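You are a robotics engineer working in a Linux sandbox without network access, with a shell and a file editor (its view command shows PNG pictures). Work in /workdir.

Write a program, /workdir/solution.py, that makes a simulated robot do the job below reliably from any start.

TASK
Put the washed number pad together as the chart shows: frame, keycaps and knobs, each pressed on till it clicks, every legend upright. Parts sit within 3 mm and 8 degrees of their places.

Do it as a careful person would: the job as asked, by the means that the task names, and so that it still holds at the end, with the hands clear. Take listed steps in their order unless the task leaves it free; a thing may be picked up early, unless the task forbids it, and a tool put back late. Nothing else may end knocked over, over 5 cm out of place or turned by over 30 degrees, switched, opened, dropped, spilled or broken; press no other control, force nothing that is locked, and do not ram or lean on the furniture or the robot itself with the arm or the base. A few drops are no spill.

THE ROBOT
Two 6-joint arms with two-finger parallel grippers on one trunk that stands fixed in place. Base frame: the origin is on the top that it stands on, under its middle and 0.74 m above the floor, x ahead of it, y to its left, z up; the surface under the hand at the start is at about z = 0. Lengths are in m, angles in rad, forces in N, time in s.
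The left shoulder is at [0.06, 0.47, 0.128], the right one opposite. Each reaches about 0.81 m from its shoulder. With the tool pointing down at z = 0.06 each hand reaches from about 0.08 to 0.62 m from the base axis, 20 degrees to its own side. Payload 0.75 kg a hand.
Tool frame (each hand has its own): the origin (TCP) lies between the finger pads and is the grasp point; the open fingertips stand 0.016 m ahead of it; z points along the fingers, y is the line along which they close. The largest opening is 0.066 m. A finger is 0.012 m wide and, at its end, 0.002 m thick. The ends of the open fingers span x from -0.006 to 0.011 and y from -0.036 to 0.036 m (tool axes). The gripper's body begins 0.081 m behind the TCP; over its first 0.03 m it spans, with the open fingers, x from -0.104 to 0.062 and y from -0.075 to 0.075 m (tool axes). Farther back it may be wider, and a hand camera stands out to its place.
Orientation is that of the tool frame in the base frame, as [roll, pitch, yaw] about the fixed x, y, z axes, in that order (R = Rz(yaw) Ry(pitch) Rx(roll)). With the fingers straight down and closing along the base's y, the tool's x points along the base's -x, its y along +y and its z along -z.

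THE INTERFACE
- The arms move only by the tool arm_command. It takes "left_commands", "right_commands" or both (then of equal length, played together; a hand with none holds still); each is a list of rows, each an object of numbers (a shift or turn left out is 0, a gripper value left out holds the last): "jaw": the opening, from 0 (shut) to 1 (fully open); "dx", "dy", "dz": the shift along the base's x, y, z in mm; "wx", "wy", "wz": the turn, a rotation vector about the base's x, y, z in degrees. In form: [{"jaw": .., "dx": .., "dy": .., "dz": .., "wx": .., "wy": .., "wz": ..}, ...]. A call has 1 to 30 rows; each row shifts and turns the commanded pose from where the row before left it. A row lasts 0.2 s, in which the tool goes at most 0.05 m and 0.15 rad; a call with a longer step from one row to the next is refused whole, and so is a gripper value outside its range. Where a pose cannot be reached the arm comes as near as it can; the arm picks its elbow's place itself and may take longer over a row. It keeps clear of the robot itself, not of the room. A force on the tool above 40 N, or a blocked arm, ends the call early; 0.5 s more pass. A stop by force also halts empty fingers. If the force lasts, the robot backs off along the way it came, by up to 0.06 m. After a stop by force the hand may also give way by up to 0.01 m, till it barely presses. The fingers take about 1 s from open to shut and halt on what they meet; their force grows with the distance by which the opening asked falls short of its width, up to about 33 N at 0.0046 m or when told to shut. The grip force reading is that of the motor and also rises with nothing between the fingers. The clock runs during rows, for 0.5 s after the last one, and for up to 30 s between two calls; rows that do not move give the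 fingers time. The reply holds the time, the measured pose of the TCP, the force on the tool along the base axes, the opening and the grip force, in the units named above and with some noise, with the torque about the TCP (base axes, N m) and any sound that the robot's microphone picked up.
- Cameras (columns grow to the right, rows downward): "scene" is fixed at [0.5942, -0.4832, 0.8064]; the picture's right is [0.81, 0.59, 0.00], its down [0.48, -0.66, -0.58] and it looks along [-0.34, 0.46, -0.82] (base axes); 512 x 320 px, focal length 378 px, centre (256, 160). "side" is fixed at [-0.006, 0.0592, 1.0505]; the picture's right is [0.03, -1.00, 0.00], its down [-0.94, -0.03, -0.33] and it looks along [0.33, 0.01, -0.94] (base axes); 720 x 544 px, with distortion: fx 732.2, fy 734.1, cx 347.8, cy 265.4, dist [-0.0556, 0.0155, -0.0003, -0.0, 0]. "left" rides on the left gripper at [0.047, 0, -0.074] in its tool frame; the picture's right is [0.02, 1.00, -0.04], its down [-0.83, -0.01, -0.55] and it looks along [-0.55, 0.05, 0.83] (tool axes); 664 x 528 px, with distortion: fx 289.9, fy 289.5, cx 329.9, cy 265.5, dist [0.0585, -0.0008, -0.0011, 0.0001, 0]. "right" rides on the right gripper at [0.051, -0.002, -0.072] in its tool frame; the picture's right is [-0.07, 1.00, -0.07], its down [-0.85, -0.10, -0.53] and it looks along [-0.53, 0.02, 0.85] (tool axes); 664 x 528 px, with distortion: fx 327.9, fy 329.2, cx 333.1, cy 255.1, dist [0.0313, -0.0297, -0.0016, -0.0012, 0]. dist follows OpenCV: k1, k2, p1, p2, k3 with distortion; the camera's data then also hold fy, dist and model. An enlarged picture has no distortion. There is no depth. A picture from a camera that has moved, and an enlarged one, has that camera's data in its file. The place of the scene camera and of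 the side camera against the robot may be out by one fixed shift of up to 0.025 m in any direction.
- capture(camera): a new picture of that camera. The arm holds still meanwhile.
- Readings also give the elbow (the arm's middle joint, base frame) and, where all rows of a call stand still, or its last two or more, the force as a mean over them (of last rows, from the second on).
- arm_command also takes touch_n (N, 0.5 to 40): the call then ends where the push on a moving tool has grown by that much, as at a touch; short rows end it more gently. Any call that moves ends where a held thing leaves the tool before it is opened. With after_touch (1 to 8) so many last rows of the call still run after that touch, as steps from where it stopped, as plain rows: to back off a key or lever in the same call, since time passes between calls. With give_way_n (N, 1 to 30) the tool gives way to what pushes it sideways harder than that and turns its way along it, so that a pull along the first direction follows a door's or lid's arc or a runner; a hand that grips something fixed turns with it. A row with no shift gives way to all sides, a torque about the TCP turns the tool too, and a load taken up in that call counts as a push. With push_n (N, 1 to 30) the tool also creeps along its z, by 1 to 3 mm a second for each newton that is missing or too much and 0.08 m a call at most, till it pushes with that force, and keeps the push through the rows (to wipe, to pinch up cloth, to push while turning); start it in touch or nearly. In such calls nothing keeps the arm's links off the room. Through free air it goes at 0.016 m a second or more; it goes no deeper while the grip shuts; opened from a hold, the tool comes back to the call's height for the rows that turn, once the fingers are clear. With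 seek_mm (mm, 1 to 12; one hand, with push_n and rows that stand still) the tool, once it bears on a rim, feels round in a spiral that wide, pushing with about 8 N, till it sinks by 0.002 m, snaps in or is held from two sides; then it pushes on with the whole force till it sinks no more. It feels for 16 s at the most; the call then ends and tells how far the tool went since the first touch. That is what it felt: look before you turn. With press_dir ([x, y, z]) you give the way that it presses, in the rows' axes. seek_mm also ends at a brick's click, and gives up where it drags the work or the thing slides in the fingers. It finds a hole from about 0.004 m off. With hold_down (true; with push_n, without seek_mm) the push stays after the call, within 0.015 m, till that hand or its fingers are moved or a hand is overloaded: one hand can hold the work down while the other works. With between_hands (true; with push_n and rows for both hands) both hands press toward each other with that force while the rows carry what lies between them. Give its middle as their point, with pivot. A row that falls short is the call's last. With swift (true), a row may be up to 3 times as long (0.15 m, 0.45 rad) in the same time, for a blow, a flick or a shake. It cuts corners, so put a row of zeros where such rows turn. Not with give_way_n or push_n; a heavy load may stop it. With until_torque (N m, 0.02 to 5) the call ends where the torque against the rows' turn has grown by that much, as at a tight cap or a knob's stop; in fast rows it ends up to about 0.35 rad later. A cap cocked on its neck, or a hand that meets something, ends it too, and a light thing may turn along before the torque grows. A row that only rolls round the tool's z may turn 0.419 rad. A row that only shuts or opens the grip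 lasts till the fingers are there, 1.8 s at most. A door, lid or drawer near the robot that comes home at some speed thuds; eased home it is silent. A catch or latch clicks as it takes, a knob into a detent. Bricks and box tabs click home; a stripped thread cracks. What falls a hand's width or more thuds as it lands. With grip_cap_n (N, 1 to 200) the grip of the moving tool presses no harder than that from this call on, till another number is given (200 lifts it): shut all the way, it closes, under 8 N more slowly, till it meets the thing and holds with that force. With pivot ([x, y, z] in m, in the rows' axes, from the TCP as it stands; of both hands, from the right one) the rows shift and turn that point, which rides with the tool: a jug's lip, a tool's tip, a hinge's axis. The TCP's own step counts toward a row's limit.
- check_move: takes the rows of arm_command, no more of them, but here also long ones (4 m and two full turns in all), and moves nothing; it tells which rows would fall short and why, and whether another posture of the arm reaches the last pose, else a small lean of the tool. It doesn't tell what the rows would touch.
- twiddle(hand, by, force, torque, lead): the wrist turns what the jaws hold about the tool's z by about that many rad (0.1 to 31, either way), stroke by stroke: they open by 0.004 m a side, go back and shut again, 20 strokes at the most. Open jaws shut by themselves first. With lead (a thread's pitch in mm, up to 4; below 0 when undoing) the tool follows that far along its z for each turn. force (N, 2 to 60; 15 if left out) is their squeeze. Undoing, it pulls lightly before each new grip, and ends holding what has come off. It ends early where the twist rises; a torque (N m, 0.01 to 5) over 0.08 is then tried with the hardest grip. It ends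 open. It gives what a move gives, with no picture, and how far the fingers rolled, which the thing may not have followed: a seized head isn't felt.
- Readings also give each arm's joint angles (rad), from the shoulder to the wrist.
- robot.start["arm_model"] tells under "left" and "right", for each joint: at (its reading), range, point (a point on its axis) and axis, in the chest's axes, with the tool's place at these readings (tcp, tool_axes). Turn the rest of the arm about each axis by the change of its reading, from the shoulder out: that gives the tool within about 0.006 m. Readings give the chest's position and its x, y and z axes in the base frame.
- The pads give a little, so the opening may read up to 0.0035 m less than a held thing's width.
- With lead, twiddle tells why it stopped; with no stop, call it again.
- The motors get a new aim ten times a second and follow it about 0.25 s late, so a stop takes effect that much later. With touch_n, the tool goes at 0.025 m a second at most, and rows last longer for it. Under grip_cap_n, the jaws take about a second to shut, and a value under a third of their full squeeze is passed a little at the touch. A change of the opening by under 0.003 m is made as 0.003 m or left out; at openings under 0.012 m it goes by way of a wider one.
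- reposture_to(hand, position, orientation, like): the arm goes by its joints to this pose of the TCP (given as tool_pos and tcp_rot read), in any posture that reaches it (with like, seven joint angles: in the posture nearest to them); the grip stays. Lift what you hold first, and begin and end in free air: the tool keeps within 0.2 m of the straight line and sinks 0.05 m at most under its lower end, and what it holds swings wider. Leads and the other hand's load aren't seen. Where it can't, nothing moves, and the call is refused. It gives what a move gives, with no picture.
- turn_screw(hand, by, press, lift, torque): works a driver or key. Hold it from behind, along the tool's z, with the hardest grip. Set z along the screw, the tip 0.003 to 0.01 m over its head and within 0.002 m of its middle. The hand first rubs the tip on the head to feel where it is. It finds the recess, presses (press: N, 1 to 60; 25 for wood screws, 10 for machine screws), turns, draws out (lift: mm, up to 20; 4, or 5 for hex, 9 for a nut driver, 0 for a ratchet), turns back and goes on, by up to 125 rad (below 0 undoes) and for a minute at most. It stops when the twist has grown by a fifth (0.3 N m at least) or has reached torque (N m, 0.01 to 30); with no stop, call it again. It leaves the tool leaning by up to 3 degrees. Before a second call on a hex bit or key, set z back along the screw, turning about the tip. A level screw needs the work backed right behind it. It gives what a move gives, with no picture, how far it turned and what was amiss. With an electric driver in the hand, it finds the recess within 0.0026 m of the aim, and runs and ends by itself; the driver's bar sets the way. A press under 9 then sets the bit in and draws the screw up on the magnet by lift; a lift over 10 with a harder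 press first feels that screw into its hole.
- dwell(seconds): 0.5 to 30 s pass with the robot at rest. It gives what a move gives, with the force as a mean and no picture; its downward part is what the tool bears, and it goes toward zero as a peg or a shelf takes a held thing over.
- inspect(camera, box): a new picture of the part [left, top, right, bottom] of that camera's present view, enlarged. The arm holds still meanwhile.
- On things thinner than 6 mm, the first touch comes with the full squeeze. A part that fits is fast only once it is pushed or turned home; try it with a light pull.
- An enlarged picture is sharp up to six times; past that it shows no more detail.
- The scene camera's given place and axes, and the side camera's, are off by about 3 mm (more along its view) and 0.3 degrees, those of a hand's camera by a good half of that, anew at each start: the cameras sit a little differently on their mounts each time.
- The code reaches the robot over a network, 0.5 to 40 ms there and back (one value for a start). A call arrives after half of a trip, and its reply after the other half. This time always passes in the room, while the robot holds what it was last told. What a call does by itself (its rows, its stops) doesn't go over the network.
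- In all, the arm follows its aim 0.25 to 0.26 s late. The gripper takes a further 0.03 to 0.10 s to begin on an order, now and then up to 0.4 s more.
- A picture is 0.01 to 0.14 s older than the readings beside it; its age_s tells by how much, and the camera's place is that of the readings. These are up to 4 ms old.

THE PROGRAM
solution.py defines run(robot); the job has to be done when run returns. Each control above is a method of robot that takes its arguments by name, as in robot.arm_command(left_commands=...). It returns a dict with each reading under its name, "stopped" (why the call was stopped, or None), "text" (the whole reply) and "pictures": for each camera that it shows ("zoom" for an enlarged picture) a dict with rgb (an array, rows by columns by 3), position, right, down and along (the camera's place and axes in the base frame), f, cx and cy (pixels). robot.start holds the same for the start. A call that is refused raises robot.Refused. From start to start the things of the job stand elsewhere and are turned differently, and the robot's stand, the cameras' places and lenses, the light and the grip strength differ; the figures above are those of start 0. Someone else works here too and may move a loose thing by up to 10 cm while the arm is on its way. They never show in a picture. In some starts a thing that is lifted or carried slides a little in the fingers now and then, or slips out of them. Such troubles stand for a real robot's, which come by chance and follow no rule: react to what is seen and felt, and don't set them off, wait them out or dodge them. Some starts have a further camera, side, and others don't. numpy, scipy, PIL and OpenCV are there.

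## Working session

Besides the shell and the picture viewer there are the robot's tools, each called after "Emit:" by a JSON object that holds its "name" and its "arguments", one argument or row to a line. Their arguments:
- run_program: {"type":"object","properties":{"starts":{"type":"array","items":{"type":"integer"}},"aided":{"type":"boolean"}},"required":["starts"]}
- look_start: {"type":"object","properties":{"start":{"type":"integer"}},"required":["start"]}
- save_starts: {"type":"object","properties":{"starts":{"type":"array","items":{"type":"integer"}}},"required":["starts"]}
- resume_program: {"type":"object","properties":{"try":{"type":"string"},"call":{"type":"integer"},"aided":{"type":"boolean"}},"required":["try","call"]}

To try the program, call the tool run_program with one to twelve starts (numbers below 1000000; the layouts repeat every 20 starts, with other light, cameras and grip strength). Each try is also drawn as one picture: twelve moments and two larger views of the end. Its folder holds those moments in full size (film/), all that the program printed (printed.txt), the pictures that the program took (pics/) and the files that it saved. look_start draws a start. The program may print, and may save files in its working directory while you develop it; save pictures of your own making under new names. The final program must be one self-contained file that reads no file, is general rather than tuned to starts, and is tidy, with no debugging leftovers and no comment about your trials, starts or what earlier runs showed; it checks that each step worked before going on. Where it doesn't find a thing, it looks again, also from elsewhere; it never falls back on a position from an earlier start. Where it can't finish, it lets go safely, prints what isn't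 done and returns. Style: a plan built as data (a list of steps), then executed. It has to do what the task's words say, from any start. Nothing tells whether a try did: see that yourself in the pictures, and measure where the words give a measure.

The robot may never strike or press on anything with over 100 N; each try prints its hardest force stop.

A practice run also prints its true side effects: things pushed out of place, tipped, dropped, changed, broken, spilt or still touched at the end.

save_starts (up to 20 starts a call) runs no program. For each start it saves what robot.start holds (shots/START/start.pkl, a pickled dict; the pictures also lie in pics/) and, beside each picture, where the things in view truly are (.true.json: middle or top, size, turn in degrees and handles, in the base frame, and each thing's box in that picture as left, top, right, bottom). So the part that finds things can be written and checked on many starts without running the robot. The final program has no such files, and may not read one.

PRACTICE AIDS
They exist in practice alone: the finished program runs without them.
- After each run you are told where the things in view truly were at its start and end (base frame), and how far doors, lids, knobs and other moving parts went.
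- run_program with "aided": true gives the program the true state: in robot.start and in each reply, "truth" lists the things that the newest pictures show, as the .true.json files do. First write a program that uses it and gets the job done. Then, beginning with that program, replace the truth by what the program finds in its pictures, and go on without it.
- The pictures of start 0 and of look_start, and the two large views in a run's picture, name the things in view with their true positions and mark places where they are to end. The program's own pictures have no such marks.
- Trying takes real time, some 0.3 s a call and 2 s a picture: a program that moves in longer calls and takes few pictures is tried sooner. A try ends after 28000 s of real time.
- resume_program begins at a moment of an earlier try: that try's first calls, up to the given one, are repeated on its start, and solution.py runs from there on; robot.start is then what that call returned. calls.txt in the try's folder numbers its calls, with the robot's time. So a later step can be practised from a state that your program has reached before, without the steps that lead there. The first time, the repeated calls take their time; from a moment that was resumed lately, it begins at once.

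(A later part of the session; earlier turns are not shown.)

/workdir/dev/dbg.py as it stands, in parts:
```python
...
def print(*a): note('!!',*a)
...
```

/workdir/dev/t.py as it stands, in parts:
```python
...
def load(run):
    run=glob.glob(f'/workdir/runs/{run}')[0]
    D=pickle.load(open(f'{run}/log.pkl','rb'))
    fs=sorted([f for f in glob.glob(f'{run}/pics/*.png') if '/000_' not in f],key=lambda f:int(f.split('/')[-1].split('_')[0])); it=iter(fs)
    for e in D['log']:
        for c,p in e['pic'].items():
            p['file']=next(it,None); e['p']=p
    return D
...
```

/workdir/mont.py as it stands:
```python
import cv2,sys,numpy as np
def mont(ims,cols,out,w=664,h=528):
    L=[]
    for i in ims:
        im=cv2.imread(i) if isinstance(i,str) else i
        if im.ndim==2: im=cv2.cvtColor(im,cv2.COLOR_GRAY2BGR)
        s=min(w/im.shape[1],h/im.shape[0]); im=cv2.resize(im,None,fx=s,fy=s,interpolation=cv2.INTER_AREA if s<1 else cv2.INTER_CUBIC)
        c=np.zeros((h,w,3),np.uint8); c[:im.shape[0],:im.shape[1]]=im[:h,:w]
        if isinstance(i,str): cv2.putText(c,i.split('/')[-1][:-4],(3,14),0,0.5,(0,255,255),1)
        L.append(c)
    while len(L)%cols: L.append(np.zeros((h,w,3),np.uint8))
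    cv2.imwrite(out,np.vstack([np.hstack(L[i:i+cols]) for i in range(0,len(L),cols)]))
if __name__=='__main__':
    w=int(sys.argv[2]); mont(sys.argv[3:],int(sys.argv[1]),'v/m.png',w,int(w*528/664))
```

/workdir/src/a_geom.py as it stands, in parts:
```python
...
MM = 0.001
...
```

```bash
cd /workdir && cat src/h_job.py src/i_run.py; cat dev/x8.py dev/dbg.py dev/resume.py dev/x10.py
```

```text
# ---------------------------------------------------------------- the job

class Grip:
    """A way to hold a part: `tool` is the tool's pose in the part's frame."""

    def __init__(self, part, arm, point, yaw, lean, width):
        self.part, self.arm, self.lean, self.width, self.tool = part, arm, lean, width, hold(point, yaw, lean)
        self.take_cost = self.seat_cost = np.inf
        self.seat_turn, self.crowded, self.taken_at = 0.0, False, part.pose

    def fingers(self, T, spare):
        return act(T @ self.tool, [TIP + [x, side * (self.width / 2 + spare), 0] for side in (-1, 1) for x in (-0.006, 0.006)])


class Job(Bench):
    LEANS = np.array([0, 10, -10, 18, -18, 26, -26, 35, -35, 45, -45]) * DEG
    TRIES = 8

    def __init__(self, robot):
        super().__init__(robot)
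        self.random, self.held, self.unknown = np.random.default_rng(0), None, np.zeros((0, 3))

    # -------- choosing how to hold a part

    def strain(self, arm, T):
        """How awkward it is to work at T; infinite where it can't be done."""
        q = arm.ik(T)
        if not (arm.reaches(q) and arm.reaches(arm.ik(hover(T)), 0.8)):
            return np.inf
        furniture, body, _ = self.room.clearances(arm, q)
        if furniture < 6 * MM or body < -15 * MM:
            return np.inf
        return max(0, 0.03 - furniture) / 0.008 + max(0, 0.03 - body) / 0.012 + max(0, 0.6 - q[2]) * 4

    def can_reach(self, arm, T):
        """Near its own body, the robot has the last word."""
        if self.room.clearances(arm, arm.ik(T))[1] > 0.04:
            return True
        self.use(arm)
        return self.room.route(arm, hover(T), then=[T, shift(z=-4 * MM) @ T]) is not None

    def grips(self, part, skews=(0,)):
        pad, grips = self.room.pad, []
        for arm in self.arms:
            for point, yaw, width, cost in part.grips():
                for lean in self.LEANS:
                    for skew in skews:
                        grip = Grip(part, arm, point + abs(np.sin(lean)) * part.lean_rise * UP, yaw + skew * DEG, lean, width)
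                        T = part.pose @ grip.tool
                        grip.take_cost = self.strain(arm, T) + abs(lean) / (25 * DEG) + abs(skew) / 15
                        grip.take_cost += 2 * (self.room_round(grip.fingers(part.pose, 7 * MM), part) < 2 * MM)
                        grip.take_cost += 2 * (self.room.from_pad(act(T, HAND)).min() < 0)
                        for turn in () if skew else part.turns:
                            seat = part.seat(pad, part.rests) @ pose(rz(turn))
                            in_view = act(inv(pad) @ seat @ grip.tool, [0.035, 0, 0.016]) - [0, 0.012, 0]
                            total = self.strain(arm, seat @ grip.tool) + cost + abs(lean) / (10 * DEG) + norm(in_view[:2]) / 0.06
                            if total < grip.seat_cost:
                                sides = sum(self.room_round(tip, part) < 0 for tip in grip.fingers(seat, 4 * MM).reshape(2, 2, 3))
                                grip.seat_cost, grip.seat_turn, grip.crowded = total + 0.6 * sides ** 2, turn, sides > 0
                        grips.append(grip)
        return grips

    def seat_tool(self, part, grip, z):
        return part.seat(self.room.pad, z) @ pose(rz(grip.seat_turn)) @ grip.tool

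    def choose(self, part):
        """The grip to take a part with, and the pose to lay it down at first, if it can't go straight to its seat."""
        def first(grips, cost, *checks):
            ranked = sorted((grip for grip in grips if cost(grip) < np.inf), key=lambda g: cost(g) + self.doubt(part))
            return next((grip for grip in ranked[:40] if all(check(grip) for check in checks)), None)

        def takes(grip):
            return self.can_reach(grip.arm, part.pose @ grip.tool)

        def seats(grip):
            return self.can_reach(grip.arm, self.seat_tool(part, grip, part.home))

        grips = self.grips(part)
        direct = first(grips, lambda grip: grip.take_cost + grip.seat_cost, takes, seats)
        best = min(grip.take_cost for grip in grips) + min(grip.seat_cost for grip in grips)
        if direct and direct.take_cost + direct.seat_cost < best + 3:
            return direct, None
        taking = (first(grips, lambda grip: grip.take_cost, takes)
                  or first(self.grips(part, (15, -15, 30, -30, 45)), lambda grip: grip.take_cost, takes))
        spot = self.free_spot(part, taking, sorted(grips, key=lambda grip: grip.seat_cost)[:4]) if taking else None
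        if spot is not None:
            return taking, spot
        if direct:
            return direct, None
        raise Trouble(f"no arm can bring {part.name} to its place")

    def doubt(self, part):
        """A random cost that grows with each failure, so that a retry goes about it differently."""
        return self.random.uniform(0, 0.7 * part.failures)

    def free_spot(self, part, grip, next_grips=()):
        """A clear pose on the table where this grip can leave the part and one of the next grips can take it."""
        room, found = self.room, []
        others = np.vstack([act(other.pose, other.corners()) for other in self.loose()
                            if other is not part and other.pose is not None] + [self.unknown])
        for x, y, yaw in np.ndindex(17, 29, 12):
            T = pose(rz(yaw * 30 * DEG), [0.1 + 0.02 * x, 0.02 * y - 0.28, room.table])
            outline = np.vstack([act(T, part.corners()), grip.fingers(T, 0.01)])
            free = min(part.distance(T, others).min(initial=1), room.from_pad(outline).min() - 0.005,
                       room.from_chart(outline).min() - 0.02, room.from_robot(grip.arm, outline).min() - 0.02)
            if free > 6 * MM:
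                stretch = max(norm((act(T @ g.tool, TIP) - g.arm.shoulder)[:2]) for g in (grip, *next_grips[:1]))
                found.append((max(0, 0.03 - free) / 0.008 + max(0, stretch - 0.5) / 0.03
                              + norm(T[:3, 3] - part.pose[:3, 3]) / 0.3, T))
        best = (np.inf, None)
        for cost, T in sorted(found, key=lambda item: item[0])[:1200]:
            def effort(g):
                return self.strain(g.arm, T @ g.tool) + 4 * (self.room_round(g.fingers(T, 8 * MM), part) < 3 * MM)

            if cost < best[0]:
                cost += effort(grip) + min([effort(g) + g.seat_cost - next_grips[0].seat_cost for g in next_grips], default=0)
                best = min(best, (cost, T), key=lambda item: item[0])
        return best[1]

    # -------- handling a part

    def see(self, arm, part, radius, turn, squeeze=0.0):
        """Measures a part near where it should be. Tells whether it was there."""
        view = arm.look(act(part.pose, ring(part.radius() + radius, part.height / 2)), squeeze)
        for tilt_doubt in (0.003, 0.05):
            T = part.measure(view, part.pose, radius, turn, tilt_doubt)
            if T is not None:
                part.pose = T
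                return True
        return False

    def see_in_hand(self, part, grip):
        arm = grip.arm
        expected = part.pose = arm.tool() @ inv(grip.tool)
        if arm.gap() < grip.width / 3 or not self.see(arm, part, 6 * MM, 8, SQUEEZE):
            raise Trouble(f"{part.name} isn't in the hand as it should be")
        grip.tool = inv(part.pose) @ arm.tool()
        if abs(yaw_of(inv(expected) @ part.pose)) > 45 * DEG:
            raise Trouble(f"{part.name} is turned otherwise than it seemed")

    def take(self, part, grip):
        arm, expected = grip.arm, part.pose
        self.use(arm)
        self.move(arm, hover(expected @ grip.tool), grip.width + 14 * MM)
        if not self.see(arm, part, 12 * MM, 10):
            if not (self.peer(arm, expected[:3, 3], 0.15 + part.radius()) and self.see(arm, part, 0.04, 15)):
                part.pose = None
            raise Trouble(f"{part.name} isn't where it was")
        if abs(yaw_of(inv(expected) @ part.pose)) > 15 * DEG:
            raise Trouble(f"{part.name} is turned otherwise than it seemed")
        planned, T = grip.tool, level(part.pose) @ grip.tool
        arm.line(above(T))
        arm.line(shift(z=MM) @ T)
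        for attempt in range(5):
            if attempt:
                arm.open_to(grip.width + 5 * MM)
                self.held, T = None, level(part.pose) @ planned
            self.close_on(part, grip, T)
            if abs((act(grip.tool, TIP) - act(planned, TIP))[2]) < part.grip_leeway * (1 + 0.1 * attempt):
                break
        arm.withdraw(T)

    def close_on(self, part, grip, T):
        arm = grip.arm
        arm.settle(T, 0.9 * MM, 0.6 * MM, tries=5)
        if arm.miss(T)[2] < -3 * MM:
            raise Trouble(f"the fingers don't get down beside {part.name}")
        arm.open_to(0)
        if arm.gap() < grip.width / 3:
            raise Trouble(f"the fingers missed {part.name}")
        self.held, grip.tool = grip, inv(level(part.pose)) @ arm.tool()
        self.see_in_hand(part, grip)

    def carry(self, part, grip, T):
        self.move(grip.arm, hover(T), load=[act(inv(grip.tool), part.corners())])

    def let_go(self, grip):
        arm = grip.arm
        T = arm.tool()
        arm.open_to(max(arm.gap() + SQUEEZE + 1.2 * MM, 12.2 * MM))
        self.held = None
        arm.withdraw(T, grip.width + 18 * MM)

    def lay_down(self, part, grip, spot):
        self.carry(part, grip, spot @ grip.tool)
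        grip.arm.line(shift(z=5 * MM) @ spot @ grip.tool)
        grip.arm.press(spot @ grip.tool, 2)
        self.let_go(grip)
        part.pose = spot
        if not self.see(grip.arm, part, 12 * MM, 45):
            part.pose = None

    def line_up(self, part, grip, scatter):
        """Brings the held part right over its seat. Tells whether the pad was where it should be."""
        arm, aside = grip.arm, shift(*self.random.uniform(-scatter, scatter, 2))
        self.carry(part, grip, self.seat_tool(part, grip, 2 * MM))
        for looks_at, settles_at in [(None, None), *part.approach]:
            if looks_at:
                arm.line(self.seat_tool(part, grip, looks_at))
            self.see_in_hand(part, grip)
            if not self.see_pad(arm, part):
                return False
            if settles_at:
                arm.settle(aside @ self.seat_tool(part, grip, settles_at), 0.5 * MM, 1.2 * MM, inv(grip.tool)[:3, 3])
        return True

    def set_on_seat(self, part, grip):
        """Pushes the held part onto its seat. It lets go only after a click, or where the part is seen to sit on it."""
        arm, snaps = grip.arm, grip.arm.snaps
        for attempt in range(6):
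            if not self.line_up(part, grip, 0.2 * MM * attempt):
                arm.withdraw(arm.tool())
                self.search_pad(arm)
                continue
            T = self.seat_tool(part, grip, part.rests - part.travel)
            if arm.snaps == snaps:
                arm.press(T, part.push, part.leeway)
            part.seated = part.fast = arm.snaps > snaps
            sunk = arm.miss(T)[2] > -part.leeway
            if part.fast or (sunk and (attempt >= 2 or not part.clicks_in_hand)):
                if grip.crowded:  # a finger would jam beside the next cap if it opened with the key down
                    arm.settle(shift(z=0.7 * part.travel) @ arm.tool(), 1.2 * MM, 1 * MM, tries=3)
                if part.fast or not part.clicks_in_hand or self.sits_in_hand(part, grip):
                    self.let_go(grip)
                    return self.look_over(arm, part)
            arm.withdraw(T)
        raise Trouble(f"{part.name} doesn't go onto its seat")

    def sits_in_hand(self, part, grip):
        self.see_in_hand(part, grip)
        return self.see_pad(grip.arm, part) and self.on_seat(part, part.pose, 0.9 * MM, 0.7 * MM)

    def look_over(self, arm, part):
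        """Checks that a part sits on its seat, the right way round."""
        if not (self.sits(arm, part) or self.look_again(arm, part)):
            part.pose, part.seated, part.fast = None, False, False
            raise Trouble(f"{part.name} isn't on its seat")

    def look_again(self, arm, part):
        self.search_pad(arm)
        return any(self.peer(arm, act(self.room.pad, part.place()), 0.1 + 1.5 * part.radius(), yaw * DEG)
                   and self.sits(arm, part) for yaw in (0, 120))

    def sits(self, arm, part):
        part.pose = self.room.pad @ shift(*part.place())
        if not self.see_pad(arm, part, 12 * MM):
            return False
        part.pose = self.room.pad @ shift(*part.place())
        part.seated = self.see(arm, part, 6 * MM, 10) and self.on_seat(part, part.pose, 1.6 * MM, part.leeway + 0.5 * MM)
        return part.seated

    def on_seat(self, part, T, sideways, height):
        off = inv(part.seat(self.room.pad, part.rests)) @ T
        upright = len(part.turns) > 1 or abs(yaw_of(off)) < 6 * DEG
        return upright and norm(off[:2, 3]) < sideways and off[2, 3] < height

    def press_home(self, part):
        """Presses on a seated part with the fingertips, harder and harder."""
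        def tool(z):
            return part.seat(self.room.pad, z) @ on_part

        options = []
        for arm in self.arms:
            for point, yaw, gap, cost in part.presses():
                for lean in self.LEANS:
                    on_part = hold(point - rz(yaw) @ rot([0, lean, 0]) @ [np.sign(lean) * 6 * MM, 0, 0], yaw, lean)
                    turn = norm(arm.ik(tool(part.rests)) - arm.joints())
                    total = cost + self.strain(arm, tool(part.home)) + abs(lean) / (10 * DEG) + turn / 3 + self.doubt(part)
                    options += [(total, arm, on_part, gap)] if total < np.inf else []
        for _, arm, on_part, gap in sorted(options, key=lambda option: option[0]):
            if self.can_reach(arm, tool(part.home - part.travel)):
                break
        else:
            raise Trouble(f"no arm can press on {part.name}")
        self.use(arm)
        self.move(arm, hover(tool(part.rests)), gap)
        if not self.see_pad(arm):
            self.search_pad(arm)
            raise Trouble("the pad wasn't where it should be")
        snaps = arm.snaps
        arm.line(tool(part.rests + 5 * MM))
        arm.settle(tool(part.rests + 3 * MM), 1.2 * MM, 2 * MM, tries=4)
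        arm.press(tool(part.rests - part.travel), 34, part.leeway + 2 * MM)
        arm.withdraw(tool(part.home), max(gap, 40 * MM))
        part.fast = arm.snaps > snaps
        self.look_over(arm, part)
        if not part.fast:
            raise Trouble(f"{part.name} didn't click")

    def recover(self):
        """Lays down what is still held, and gets the hands into free air."""
        grip = self.held
        if grip and grip.part.fast:
            self.let_go(grip)
        for arm in set(self.arms) - self.parked:
            if not arm.pinned or act(arm.tool(), TIP)[2] < self.room.table + 0.05:
                arm.withdraw(arm.tool())
        if self.held and grip.arm.gap() < grip.width / 3:
            self.held = grip.part.pose = None
        elif self.held:
            spot = self.free_spot(grip.part, grip)
            self.lay_down(grip.part, grip, grip.taken_at if spot is None else spot)

    # -------- the steps

    def advance(self, part):
        """Does the next thing that a part needs, by the state that it was last seen in."""
        if part.pose is None:
            self.search(part)
        elif part.seated:
            self.press_home(part)
        else:
            grip, spot = self.choose(part)
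            self.take(part, grip)
            if spot is None:
                self.set_on_seat(part, grip)
            else:
                self.lay_down(part, grip, spot)

    def mount(self, name):
        part, upset = self.parts[name], False
        for _ in range(2 * self.TRIES):
            try:
                if upset:
                    self.recover()
                upset = False
                if part.fast or part.failures >= self.TRIES:
                    return
                self.advance(part)
            except Trouble as trouble:
                print(trouble)
                part.failures, upset = part.failures + 1, True

    def check(self, names):
        """Looks at these parts once more from above, and tries again with any that isn't fast in its place."""
        arm = self.nearest(self.room.pad[:3, 3])
        self.search_pad(arm)
        for part in (self.parts[name] for name in names):
            if part.fast and not (self.sits(arm, part) or self.look_again(arm, part)):
                part.pose, part.fast = None, False
        for name in names:
            self.parts[name].failures = 0
            self.mount(name)

    def require(self, name):
        if not self.parts[name].fast:
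            raise Trouble(f"the rest can't go on before the {name}")

    def finish(self):
        """Leaves the hands empty and clear, and tells what isn't done."""
        for _ in range(3):
            try:
                self.recover()
                for arm in self.arms:
                    self.park(arm)
                break
            except Trouble as trouble:
                print(trouble)
        undone = [name for name in ("frame", *KEYS, *SHAFTS) if name not in self.parts or not self.parts[name].fast]
        print("Not done: " + ", ".join(undone) if undone else "The number pad is together.")


PLAN = [
    ("survey",),
    ("mount", "frame"),
    ("require", "frame"),
    *(("mount", key) for key in KEYS),
    ("check", list(KEYS)),
    *(("mount", knob) for knob in SHAFTS),
    ("check", ["frame", *SHAFTS]),
]


def run(robot):
    job = Job(robot)
    try:
        for step, *arguments in PLAN:
            getattr(job, step)(*arguments)
    except Trouble as trouble:
        print(trouble)
    finally:
        job.finish()
Job.TRIES=4
_search=Job.search
def search(s,p):
    try: _search(s,p)
    except Trouble: raise RuntimeError('lost '+p.name)
Job.search=search
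# ---- development layer
import zlib, pickle, time, traceback
class Spy:
    def __init__(s,robot):
        s._r=robot; s.start=robot.start; s.Refused=robot.Refused; s.log=[]; s.n=0; s.truth=robot.start.get('truth'); s.tag=None; s.f=open('notes.txt','w')
    def __getattr__(s,name):
        def call(**k):
            r=getattr(s._r,name)(**k); s.n+=1
            if r.get('truth'): s.truth=r['truth']
            extra=[l for l in r['text'].split('\n') if not l.startswith(('t:','left_','right_','chest','taken','stops so far','head pan')) and 'joints allow' not in l and 'times;' not in l]
            if (extra or r['stopped']) and not (name=='check_move' and 'short' not in r['text']): note('  ',name,r['stopped'],extra)
            s.log.append(dict(n=s.n,name=name,tag=s.tag,args=k,read={a:b for a,b in r.items() if a not in('pictures','truth')},pic={c:{a:b for a,b in p.items() if a!='rgb'} for c,p in r.get('pictures',{}).items()}))
            return r
        return call
    def thing(s,name): return [t for t in s.truth if t['name'].startswith(name)][0]
def fmt(a):
    if isinstance(a,np.ndarray): return '['+' '.join('%.1f'%v for v in a.ravel())+']'
    return '%.2f'%a if isinstance(a,(float,np.floating)) else str(a)
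def note(*a): SPY.f.write('[%d] '%SPY.n+' '.join(map(fmt,a))+'\n'); SPY.f.flush()
def six(T): return np.r_[T[:3,3]/MM,rotvec(T[:3,:3])/DEG]
_look=Arm.picture
def look(self,*a,**k):
    v=_look(self,*a,**k); v.entry=SPY.log[-1]; v.entry.update(pose=v.pose.copy(),tool=self.tool(),q=self.joints()-self.offsets,lens=self.lens.copy(),arm=self.name,gap=self.gap(),fits=[]); return v
Arm.picture=look
_fit=fit
def fit(views,shape,T,*a,**k):
    T,share=_fit(views,shape,T,*a,**k)
    for v in views: v.entry['fits'].append((dict(vars(shape)),T,share)); v.entry['clear']=zlib.compress(v.clear.tobytes()); v.entry['pose']=v.pose.copy()
    return T,share
_settle=Arm.settle
def settle(self,T,*a,**k):
    n=SPY.n; p=k.get('point',TIP); b=self.miss(T,p); _settle(self,T,*a,**k); note('    settle',b/MM,'->',self.miss(T,p)/MM,rotvec(T[:3,:3]@self.tool()[:3,:3].T)/DEG,SPY.n-n)
Arm.settle=settle
_run=run
def run(robot):
    global SPY
    SPY=Spy(robot); t0=time.time()
    try: _run(SPY)
    except Exception: note(traceback.format_exc()); print(traceback.format_exc()[-600:])
    note('real',time.time()-t0,'cpu',time.process_time())
    dump()
_ls=least_squares
def least_squares(*a,**k):
    r=_ls(*a,**k); note('cal',r.x[:12]/DEG,r.x[12:15]/MM,r.x[15]/DEG,r.x[16]*100,'n',(len(r.fun)-12)//6,'rms',r.fun[12:].reshape(-1,6).std(0)); return r
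LAST=[0]
_locate=locate
def locate(view,shape,T,*a,**k):
    P,s=_locate(view,shape,T,*a,**k)
    LAST[0]=s
    if SPY.tag is None and s<.8: note('   loc',len(shape.ends),s,six(inv(T)@P))
    return P,s
_print=print
def print(*a): note('!!',*a)
def wrapm(cls,name,pre=None,post=None):
    f=getattr(cls,name)
    def g(self,*a,**k):
        if pre: pre(self,*a)
        r=f(self,*a,**k)
        if post: post(self,r,*a)
        return r
    setattr(cls,name,g)
def _job(s,*a):
    global JOB; JOB=s; s.cur=None
wrapm(Job,'survey',_job)
def dump(): pickle.dump(dict(log=SPY.log,start={k:v for k,v in SPY.start.items() if k!='pictures'}),open('log.pkl','wb'))
def _mount(s,n): SPY.tag=n; s.cur=s.parts[n]; note('=====',n,'t',time.process_time())
wrapm(Job,'mount',_mount)
def _stock0(s,V):
    s._tag=SPY.tag; SPY.tag='quiet'
    for v in V: v.entry.update(pose=v.pose.copy(),tag='tile' if s._tag is None else 'tile%d'%SPY.n,tint=v.arm.table_tint,unit=s.unit,table=s.room.table,room=dict(vars(s.room)))
def _stock1(s,r,V):
    SPY.tag=s._tag; note('stock missing',[p.name for p in s.loose() if p.pose is None],'s',s.unit/MM)
    for v in V: v.entry['fits']=[]
wrapm(Job,'take_stock',_stock0,_stock1)
wrapm(Job,'choose',None,lambda s,r,p:note('choose',r[0].arm.name,'at',p.pose[:3,3]/MM,'pt',act(r[0].tool,TIP)/MM,'lean %d'%(r[0].lean/DEG),'cost',r[0].take_cost,r[0].seat_cost,None if r[1] is None else r[1][:2,3]/MM))
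def rel(arm): return six(inv(JOB.cur.seat(JOB.room.pad,0)@pose(rz(JOB.held.seat_turn)))@arm.tool()@inv(JOB.held.tool))
def force(arm): return rz(-arm.joints()[0])@arm.read('wrist_force')
wrapm(Arm,'bear',None,lambda s,r,T,f,*a:note('    bear',f,rz(-s.joints()[0])@-s.miss(T)/MM,'F',force(s)))
wrapm(Arm,'press',None,lambda s,r,T,f,*a:note('    pressed',rz(-s.joints()[0])@-s.miss(T)/MM,'F',force(s),'drift',s.drift/DEG))
wrapm(Arm,'open_to',None,lambda s,r,g:note('    gap',g/MM,s.gap()/MM))
wrapm(Job,'on_seat',None,lambda s,r,p,T,*a:note('  on_seat',r,six(inv(p.seat(s.room.pad,0))@T)*np.r_[[MM/s.unit]*3,1,1,1]))
def _see0(s,arm,p,*a): s._was=p.pose
wrapm(Job,'see',_see0,lambda s,r,arm,p,*a:note('   see',r,six(inv(s._was)@p.pose),'share',LAST[0]))
def _pad0(s,*a): s._was=s.room.pad
wrapm(Job,'see_pad',_pad0,lambda s,r,*a:note('   pad',r,six(inv(s._was)@s.room.pad),'share',LAST[0]))
wrapm(Job,'see_in_hand',None,lambda s,r,p,g:note('   held',act(g.tool,TIP)/MM,'roll',g.tool[2,1]/DEG))
def _lg(s,g):
    if isinstance(s.cur,Cap) and s.cur.fast:
        try: s.see_in_hand(s.cur,g)
        except Trouble: pass
wrapm(Job,'let_go',_lg)
def _chk(s,n): SPY.tag='check'; note('===== check t',time.process_time())
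wrapm(Job,'check',_chk)
wrapm(Job,'finish',None,lambda s,r:_print('not fast',[p.name for p in s.parts.values() if not p.fast]))
def restore(robot):
    import pickle
    S=pickle.loads(base64.b85decode(STATE)); now=robot.start
    robot.start=dict(S['start'],pictures={c:dict(o,rgb=np.zeros(o['rgb'],np.uint8)) for c,o in S['optics'].items()})
    J=Job(robot); _job(J); J.unit=S['unit']; vars(J.room).update(S['room'])
    for a,d in zip(J.arms,S['arms']): vars(a).update(d)
    r=robot.dwell(seconds=.5)
    for a in J.arms: a.reading=r
    J.parts={p.name:p for p in [Frame(J.unit), *(Cap(key, J.unit) for key in KEYS), *(Knob(name, J.unit) for name in SHAFTS)]}
    for n,(T,s,f) in S['parts'].items(): p=J.parts[n]; p.pose,p.seated,p.fast=T,s,f
    J.parked={a for a in J.arms if a.name in S['parked']}
    return J
def run(robot):
    J=restore(robot)
    def grips(self):
        for k in range(4): yield 3.0*self.unit*UP,k*np.pi/2,(17+2*self.stretch[1-k%2])*self.unit,0.0
    Cap.grips=grips; Cap.grip_leeway=3*MM
    for n in ('Num','/','x','7'):
        _mount(J,n); p=J.parts[n]; g,_=J.choose(p); T=p.pose
        J.take(p,g); J.carry(p,g,J.seat_tool(p,g,2*MM)); J.see_in_hand(p,g); J.lay_down(p,g,T)
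```

```bash
cd /workdir/dev && cat s6.py; ls ../runs | tail -30; python3 s6.py 018_start27 018_start32 | cut -c1-200 | head -60; cat h10.py; cat ed.py; cat p.sh n.sh
```

```text
import sys,re,numpy as np
vec=lambda l:np.array(re.findall(r'\[([-0-9. ]+)\]',l)[1].split(),float)
for run in sys.argv[1:]:
    print(run)
    for t in open(f'/workdir/runs/{run}/notes.txt').read().split('=====')[1:]:
        name=t.split(' t ')[0].strip(); L=t.split('\n'); out=''; last=None
        if len(L)<4 or name=='check': continue
        for l in L:
            if 'choose' in l: out+=' '+l.split()[2][0]+l.split('lean')[1].split()[0]+('' if l.endswith('None') else 'R')
            if 'gap 0.00' in l: last=None
            if '  held' in l:
                v=vec(l)
                if last is None: out+=' h%.1f'%v[2]
                elif abs(v-last).max()>.65: out+=' (%.1f %.1f %.1f)'%tuple(v-last)
                last=v
            if 'pressed' in l: out+=' P'
            if 'heard: snap' in l: out+=' snap'
            if 'heard' in l and 'snap' not in l: out+=' '+l.split('heard')[1][:20]
            if '!!' in l: out+=' !'+l.split('!!')[1][:25]
            if 'passed its limit' in l: out+=' STOP'
        pads=[vec(l) for l in L if ' pad True' in l]; d=np.sum(pads,0) if pads else np.zeros(6)
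        print('%-5s'%name[:5],out,'PAD %.0f'%np.hypot(*d[:2]) if np.hypot(*d[:2])>4 else '')
014_start17
014_start18
014_start2
014_start4
015_start10
015_start17
016_start0
016_start1
016_start12
016_start14
016_start18
016_start2
016_start3
016_start5
016_start6
016_start7
017_start20
017_start21
017_start23
017_start25
017_start27
017_start32
018_start20
018_start21
018_start23
018_start25
018_start27
018_start32
019_start20
020_start27
018_start27
frame  l0 h1.0 (-0.1 0.0 -1.1) (0.2 -0.4 5.8) P snap P 
Num    r0 h8.1 ! the right arm stopped: s ! Not done: Num, /, x, 7,  !  
018_start32
frame  l0R h2.2 P r0 h0.2 P snap P 
Num    r0 h6.3 h8.6 snap P 
/      l0R h5.8 h8.0 P r0 h6.4 h7.8 snap P (0.3 -1.9 3.6) 
x      r0 h6.8 snap P 
7      r-10 h7.9 snap P 
8      r-10 h9.0 (0.0 -0.7 0.9) snap P 
9      l0R h7.2 P r0 h7.4 snap P 
4      r0 h6.8 h9.2 h9.0 snap P 
5      r0 h7.2 snap P 
6      r0 h5.3 h8.9 ! the right arm stopped: s r0 ! 6 isn't where it was r0 ! 6 isn't where it was ! Not done: 6, 1, 2, 3, 0, ! ): 
from t import *
for run,n,key,tip in (('018_start23',940,'-',(.1,.2,8)),('018_start23',937,'-',(.1,.2,8)),('018_start21',715,'-',(.7,-.1,8.4)),('018_start21',791,'Enter',(-.2,-.4,8.6)),('018_start32',298,'/',(0,-.2,8)),('018_start20',778,'Del',(.2,.7,8.2))):
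    D=load(run); e=[e for e in D['log'] if e['n']==n][0]; C=Cap(key,unit_of(D)); v=eview(e)
    T=e['fits'][-1][1]; T=pose(T[:3,:3],act(e['tool'],TIP))@shift(*-np.array(tip)*MM)
    out=[]
    for f in np.linspace(.94,1.06,7):
        P=fit([v],C.shape,farther(v,T,f,C.height),doubts(.003),(4,3))[0]; out.append('%.1f:%.2f'%(act(inv(P)@e['tool'],TIP)[2]/MM,v.agreement(C.shape,P)))
    print(run,n,key,*out)
def sub(p,*pairs):
    p='/workdir/'+p; s=open(p).read()
    for a,b in zip(pairs[::2],pairs[1::2]):
        assert s.count(a)==1,(p,a,s.count(a)); s=s.replace(a,b)
    open(p,'w').write(s)
def between(p,a,b,new):
    p='/workdir/'+p; s=open(p).read(); i=s.index(a); j=s.index(b,i) if b else len(s); open(p,'w').write(s[:i]+new+s[j:])
#!/bin/bash
# p.sh RUN PART [max lines]
bash /workdir/dev/n.sh $1 check_move | awk -v p="===== $2 t" '/=====/{on=index($0,p)} on' | head -${3:-70}
#!/bin/bash
# n.sh RUN [grep -v pattern]
sed -e 's/arm_command stopped in row.*limit at \([0-9]*\) N.*measured one'"'"'/STOP \1/' -e 's/arm_command None //' -e 's/   */ /g' /workdir/runs/$1/notes.txt | grep -v -E "${2:-zzzz}|\[.head pan[^h]*$" | cut -c1-150
```

```bash
cd /workdir/dev && bash p.sh 018_start32 4 60; bash p.sh 018_start32 6 40; for r in ../runs/01[2-8]*; do python3 s6.py $(basename $r) 2>/dev/null| grep -E '\([-0-9. ]+ [2-9]\.[0-9]\)' | sed "s/^/$(basename $r) /" | cut -c1-150; done
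```

```text
[463] ===== 4 t 74.95
[463] choose right at [349.9 12.8 -6.9] pt [0.0 0.0 7.8] lean 0 cost 0.00 0.82 None
[466] see True [12.6 0.9 1.0 0.8 -0.0 -1.1] share 1.00
[471] settle [-1.2 0.5 -1.0] -> [0.1 -0.1 0.3] [0.5 -0.5 0.0] 3
[472] gap 0.00 13.90
[473] see True [0.1 -0.1 0.7 0.3 0.2 0.6] share 1.00
[473] held [0.2 0.1 6.8] roll 1.08
[474] gap 19.72 19.70
[477] settle [-0.2 0.2 1.2] -> [0.2 -0.5 -0.5] [0.7 -0.6 0.6] 3
[478] gap 0.00 13.00
[479] see True [-0.1 0.7 1.2 0.2 0.2 0.0] share 1.00
[479] held [-0.6 -0.0 9.2] roll 1.15
[480] gap 19.72 20.00
[482] settle [0.1 -0.6 -1.5] -> [0.0 0.3 -0.6] [0.9 -0.6 0.6] 2
[483] gap 0.00 13.00
[484] see True [0.4 -0.1 -1.2 0.3 0.3 0.2] share 1.00
[484] held [-0.2 0.0 9.0] roll 1.18
[490] see True [0.0 0.0 0.1 0.1 0.1 -0.2] share 1.00
[490] held [-0.2 -0.0 8.9] roll 1.33
[491] pad True [1.6 -0.3 -0.2 0.3 -0.4 -0.1] share 0.91
[493] see True [0.0 0.0 0.1 0.1 0.1 -0.1] share 1.00
[493] held [-0.3 -0.0 8.8] roll 1.46
[494] pad True [-0.3 0.1 0.5 -0.2 0.0 0.1] share 0.90
[496] settle [-1.3 -0.4 -4.9] -> [-0.2 -0.1 0.6] [0.9 -0.6 0.3] 2
[498] bear 4 [0.5 0.1 -0.0] F [1.6 0.1 6.9]
[499] bear 9 [0.6 -0.2 -0.2] F [1.0 0.2 12.5]
[500] bear 14 [0.5 -0.3 -0.3] F [0.6 -0.4 17.5]
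[501] ['heard: snap']
[501] bear 19 [0.4 -0.1 -1.2] F [10.4 -0.1 23.4]
[502] pressed [0.5 0.2 -1.3] F [0.8 -1.8 -4.8] drift [0.1 -0.1 -0.0 -0.1 0.2 0.1]
[503] settle [0.0 0.0 2.7] -> [-0.1 -0.0 -0.5] [0.6 -0.2 -0.1] 1
[504] see True [-0.1 -0.0 -0.1 -0.2 0.3 -0.6] share 1.00
[504] held [-0.2 -0.0 8.9] roll 1.22
[505] gap 16.50 16.20
[508] pad True [1.0 0.2 -0.2 0.2 0.0 0.1] share 0.90
[509] see True [-0.5 0.1 -1.7 -0.3 0.1 -0.8] share 1.00
[509] on_seat True [-0.5 0.1 4.9 -0.3 0.1 -0.8]
[539] ===== 6 t 85.37
[540] choose right at [136.8 97.0 -6.9] pt [0.0 0.0 7.8] lean 0 cost 0.24 1.04 None
[543] see True [4.7 2.5 1.5 0.2 0.3 -0.7] share 1.00
[546] settle [-0.3 1.0 -0.2] -> [0.5 0.4 0.2] [-0.2 0.0 0.5] 1
[547] gap 0.00 14.20
[548] see True [0.0 -0.8 1.0 0.1 0.2 -0.2] share 0.95
[548] held [0.3 0.1 5.3] roll 0.05
[549] gap 19.72 20.30
[552] settle [-0.1 0.3 2.6] -> [0.5 -0.0 0.3] [0.3 0.1 0.2] 3
[553] gap 0.00 13.30
[554] see True [-0.5 -0.7 0.0 0.2 0.2 -1.1] share 0.95
[554] held [-0.8 0.3 8.9] roll -0.16
[558] arm_command stopped in row 25 (right hand): the held thing left the tool; the commanded pose is now the measured one ['stopped in row 25 (right 
[558] !! the right arm stopped: stopped in row 25 (right hand): the held thing left the tool; the commanded pose is now the measured one
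[627] stock missing [] s 0.96
[627] choose right at [166.1 -142.1 -6.9] pt [0.0 0.0 7.8] lean 0 cost 2.00 0.97 None
[630] see False [0.0 0.0 0.0 0.0 0.0 0.0] share 0.37
[633] see False [0.0 0.0 0.0 0.0 0.0 0.0] share 0.51
[633] !! 6 isn't where it was
[697] stock missing [] s 0.96
[697] choose right at [167.2 -141.2 -6.9] pt [0.0 0.0 7.8] lean 0 cost 4.00 1.04 None
[700] see False [0.0 0.0 0.0 0.0 0.0 0.0] share 0.36
[703] see False [0.0 0.0 0.0 0.0 0.0 0.0] share 0.53
[703] !! 6 isn't where it was
[767] stock missing ['6'] s 0.96
[831] stock missing ['6'] s 0.96
[833] !! Not done: 6, 1, 2, 3, 0, Del, -, +, Enter, left knob, right knob
[833] Traceback (most recent call last):
 File "solution.py", line 1666, in search
 try: _search(s,p)
 ~~~~~~~^^^^^
 File "solution.py", line 1256, in search
 raise Trouble(f"{part.name} isn't to be seen")
<run_path>.Trouble: 6 isn't to be seen

During handling of the above exception, another exception occurred:

Traceback (most recent call last):
 File "solution.py", line 1706, in run
 try: _run(SPY)
018_start20 Del    l0R h7.0 h7.7 P r0 h5.7 h8.3 snap STOP P (0.0 -0.7 2.5) 
018_start21 -      l0 h7.8 (-0.4 0.0 0.7) snap P (-2.0 -0.2 3.4) 
018_start23 -      l0R h6.4 h7.7 P r0 h5.8 h7.7 (-2.2 -0.1 3.3) STOP P (2.0 0.1 -3.1) snap P (-1.9 -0.1 3.3) 
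018_start27 frame  l0 h1.0 (-0.1 0.0 -1.1) (0.2 -0.4 5.8) P snap P 
018_start32 /      l0R h5.8 h8.0 P r0 h6.4 h7.8 snap P (0.3 -1.9 3.6) 
```

```bash
cd /workdir/dev && bash n.sh 020_start27 check_move | grep -E "held|=====|gap" | head -40; bash n.sh 019_start20 | tail -30; ls ../runs | wc -l; du -sh ../runs; df -h /workdir | tail -1
```

```text
[1] ===== Num t 0.53
[8] gap 0.00 15.60
[9] held [0.2 -0.7 1.8] roll 0.15
[14] held [0.2 -0.8 6.3] roll -0.14
[21] gap 17.80 18.20
[24] ===== / t 4.02
[36] gap 0.00 15.40
[37] held [-0.5 -0.1 2.3] roll -0.31
[42] held [-1.0 -0.2 2.9] roll -0.36
[49] gap 18.90 19.30
[52] ===== x t 7.31
[62] gap 0.00 15.40
[63] held [-0.2 1.8 2.4] roll 0.47
[68] held [-0.2 1.8 2.2] roll 0.56
[75] gap 18.90 18.40
[78] ===== 7 t 9.68
[85] gap 0.00 15.40
[86] held [-0.0 -0.2 1.9] roll 0.20
[91] held [-0.1 -0.2 1.9] roll 0.18
[98] gap 18.90 18.40
[98] R 20 22 180 -18 [102, 190, 186, 182, 178, 174, 170, 166] (row 1: joint 6 at its end (1 is at the shoulder); short by 
[99] check_move None ['left hand would fall short: row 1, 2, 3, 4, 5, 6, 7, 8, 9, 10, 11, 12, 13, 14, 15, 16, 17, 18, 19, 20, 21, 22, 23, 24 (row 1: j
[99] R 20 22 180 -35 [102, 190, 186, 182, 178, 174, 170, 166] (row 1: joint 6 at its end (1 is at the shoulder); short by 
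[100] check_move None ["left hand would fall short: row 21, 22, 23, 24 (row 21: the arm would meet the robot's body; short by 0.007 m and 0.0 rad; no 
[100] R 20 22 163 -18 [114, 110, 106, 102] (row 21: the arm would meet the robot's body; short by 0.007
[101] check_move None ["left hand would fall short: row 18, 19, 20, 21, 22, 23, 24 (row 18: the arm would meet the robot's body; short by 0.003 m and 
[101] R 20 40 0 0 [126, 122, 118, 114, 110, 106, 102] (row 18: the arm would meet the robot's body; short by 0.003
[102] check_move None ["left hand would fall short: row 20, 21, 22, 23, 24 (row 20: the arm would meet the robot's body; short by 0.004 m and 0.0 rad;
[102] R 20 40 0 18 [118, 114, 110, 106, 102] (row 20: the arm would meet the robot's body; short by 0.004
[103] check_move None ["left hand would fall short: row 20, 21, 22, 23, 24 (row 20: the arm would meet the robot's body; short by 0.004 m and 0.0 rad;
[103] R 20 40 0 35 [118, 114, 110, 106, 102] (row 20: the arm would meet the robot's body; short by 0.004
[104] check_move None ["left hand would fall short: row 21, 22, 23, 24 (row 21: the arm would meet the robot's body; short by 0.007 m and 0.0 rad; no 
[104] R 20 40 0 45 [114, 110, 106, 102] (row 21: the arm would meet the robot's body; short by 0.007
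[105] check_move None ["left hand would fall short: row 19, 20, 21, 22, 23, 24 (row 19: the arm would meet the robot's body; short by 0.004 m and 0.0 
[105] R 20 40 17 18 [122, 118, 114, 110, 106, 102] (row 19: the arm would meet the robot's body; short by 0.004
[106] check_move None ["left hand would fall short: row 20, 21, 22, 23, 24 (row 20: the arm would meet the robot's body; short by 0.007 m and 0.0 rad;
[106] R 20 40 17 35 [118, 114, 110, 106, 102] (row 20: the arm would meet the robot's body; short by 0.007
[107] check_move None ["left hand would fall short: row 17, 18, 19, 20, 21, 22, 23, 24 (row 17: the arm would meet the robot's body; short by 0.006 m 
[107] R 20 40 45 18 [130, 126, 122, 118, 114, 110, 106, 102] (row 17: the arm would meet the robot's body; short by 0.006
[108] check_move None ["left hand would fall short: row 14, 15, 16, 17, 18, 19, 20, 21, 22, 23, 24 (row 14: the arm would meet the robot's body; short
[108] R 20 40 90 0 [142, 138, 134, 130, 126, 122, 118, 114] (row 14: the arm would meet the robot's body; short by 0.004
[109] check_move None ['left hand would fall short: row 1, 2, 3, 4, 5, 6, 7, 8, 9, 10, 11, 12, 13, 14, 15, 16, 17, 18, 19, 20, 21, 22, 23, 24 (row 1: 
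[109] R 20 40 180 0 [102, 190, 186, 182, 178, 174, 170, 166] (row 1: joint 6 at its end (1 is at the shoulder); short by 
[110] check_move None ['left hand would fall short: row 1, 2, 3, 4, 5, 6, 7, 8, 9, 10, 11, 12, 13, 14, 15, 16, 17, 18, 19, 20, 21, 22, 23, 24 (row 1: 
[110] R 20 40 180 -18 [102, 190, 186, 182, 178, 174, 170, 166] (row 1: joint 6 at its end (1 is at the shoulder); short by 
[111] check_move None ['left hand would fall short: row 1, 2, 3, 4, 5, 6, 7, 8, 9, 10, 11, 12, 13, 14, 15, 16, 17, 18, 19, 20, 21, 22, 23, 24 (row 1: 
[111] R 20 40 180 -35 [102, 190, 186, 182, 178, 174, 170, 166] (row 1: joint 6 at its end (1 is at the shoulder); short by 
[112] check_move None ["left hand would fall short: row 21, 22, 23, 24 (row 21: the arm would meet the robot's body; short by 0.006 m and 0.0 rad; no 
[112] R 20 40 163 -18 [114, 110, 106, 102] (row 21: the arm would meet the robot's body; short by 0.006
[112] real 18.08 cpu 1.07
71
3.6G	../runs
/dev/vda        252G  5.2G   76G   7% /
```

```bash
cd /workdir/dev && cat t.py | head -40; cat > g1.py <<'E'
from t import *
d=[]
for run in ('018_start21','018_start23','018_start25'):
    D=load(run); L=[e for e in D['log'] if e['name']=='arm_command']
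    for a,b in zip(L,L[1:]):
        for arm in ('left','right'):
            r=b['args'].get(arm+'_commands')
            if r and len(r)==3 and r[0].get('jaw')==0 and r[0]['dz']==0:
                d.append((np.array(b['read'][arm+'_tool_pos'])-a['read'][arm+'_tool_pos'])/MM)
d=np.array(d); print(len(d),d.mean(0),d.std(0),d.min(0),d.max(0))
E
python3 g1.py
```

```text
import zlib,sys,glob,pickle,time,json,os
sys.path.insert(0,'/workdir')
from mont import mont
for f in sorted(glob.glob('/workdir/src/[a-y]*_*.py')): exec(compile(open(f).read(),f,'exec'))
np.set_printoptions(precision=3,suppress=True,linewidth=200)
def load(run):
    run=glob.glob(f'/workdir/runs/{run}')[0]
    D=pickle.load(open(f'{run}/log.pkl','rb'))
    fs=sorted([f for f in glob.glob(f'{run}/pics/*.png') if '/000_' not in f],key=lambda f:int(f.split('/')[-1].split('_')[0])); it=iter(fs)
    for e in D['log']:
        for c,p in e['pic'].items():
            p['file']=next(it,None); e['p']=p
    return D
def campose(p): return pose(Rotation.from_matrix(np.array([p['right'],p['down'],p['along']]).T).as_matrix(),p['position'])
def mkview(p,C=None): return View(dict(p,rgb=cv2.imread(p['file'])[:,:,::-1]),campose(p) if C is None else C)
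def draw(view,items,gain=1.3):
    im=np.clip(view.rgb[:,:,::-1]*gain,0,255).astype(np.uint8).copy(); im[view.clear==0]=im[view.clear==0]//2+np.array([40,0,40],np.uint8)
    for shape,T in items:
        for a,b in view.project(act(T,view.pieces(shape,T,18))): cv2.line(im,tuple((a*16).astype(int)),tuple((b*16).astype(int)),(0,255,255),1,cv2.LINE_AA,4)
    return im
def measure(data,fn,p,free,reaches=(5,3,2,2),tilt=0.05):
    """data: list of [views,T]; bundle-adjusts shape parameters (mm)."""
    p=dict(p)
    for reach in reaches:
        S=fn(**p); dS=[(fn(**dict(p,**{k:p[k]+1e-3})).ends-S.ends)/1e-3 for k in free]; H=np.eye(len(free))*1e-2; g=np.zeros(len(free)); allr=[]
        for d in data:
            d[1],sh=fit(d[0],S,d[1],np.array([.005,.005,.005,tilt,tilt,.1]),(reach,)); T=d[1]; Js=[];rs=[];ws=[]
            for v in d[0]:
                cut=v.pieces(S,T,18)
                if not len(cut): continue
                P=cut.mean(1); A=S.ends[:,0]; Dd=S.ends[:,1]-A
                u=np.clip(((P[:,None]-A)*Dd).sum(2)/(Dd**2).sum(1),0,1); i=norm(A+u[...,None]*Dd-P[:,None]).argmin(1); u=u[np.arange(len(P)),i][:,None]
                at,n,st=v.edges_near(v.project(act(T,cut)),reach); f=lambda T,P:((v.project(act(T,P))-at)*n).sum(1); r=f(T,P)
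                Js.append(np.array([(f(nudged(T,e),P)-r)/1e-6 for e in np.eye(6)*1e-6]+[(f(T,P+1e-2*(q[i,0]*(1-u)+q[i,1]*u))-r)/1e-2 for q in dS]).T); rs.append(r); ws.append(np.minimum(st/.4,1)**2/(1+(r/(.4*reach))**2))
            if not Js: continue
            J=np.vstack(Js); r=np.concatenate(rs); w=np.concatenate(ws); A=J.T*w@J; b=J.T*w@r; A[:6,:6]+=np.diag(1/np.array([.05,.05,.05,tilt,tilt,.1])**2)
            X=np.linalg.solve(A[:6,:6],A[:6,6:]); H+=A[6:,6:]-A[6:,:6]@X; g+=b[6:]-X.T@b[:6]; allr.append(r)
        for k,x in zip(free,-np.linalg.solve(H,g)): p[k]+=x
    print({k:round(float(p[k]),2) for k in free},np.median(abs(np.concatenate(allr))).round(2))
    return p
103 [0.059 0.067 0.004] [0.465 0.42  0.81 ] [-1.6 -0.9 -2.3] [1.7 1.3 5.7]
```

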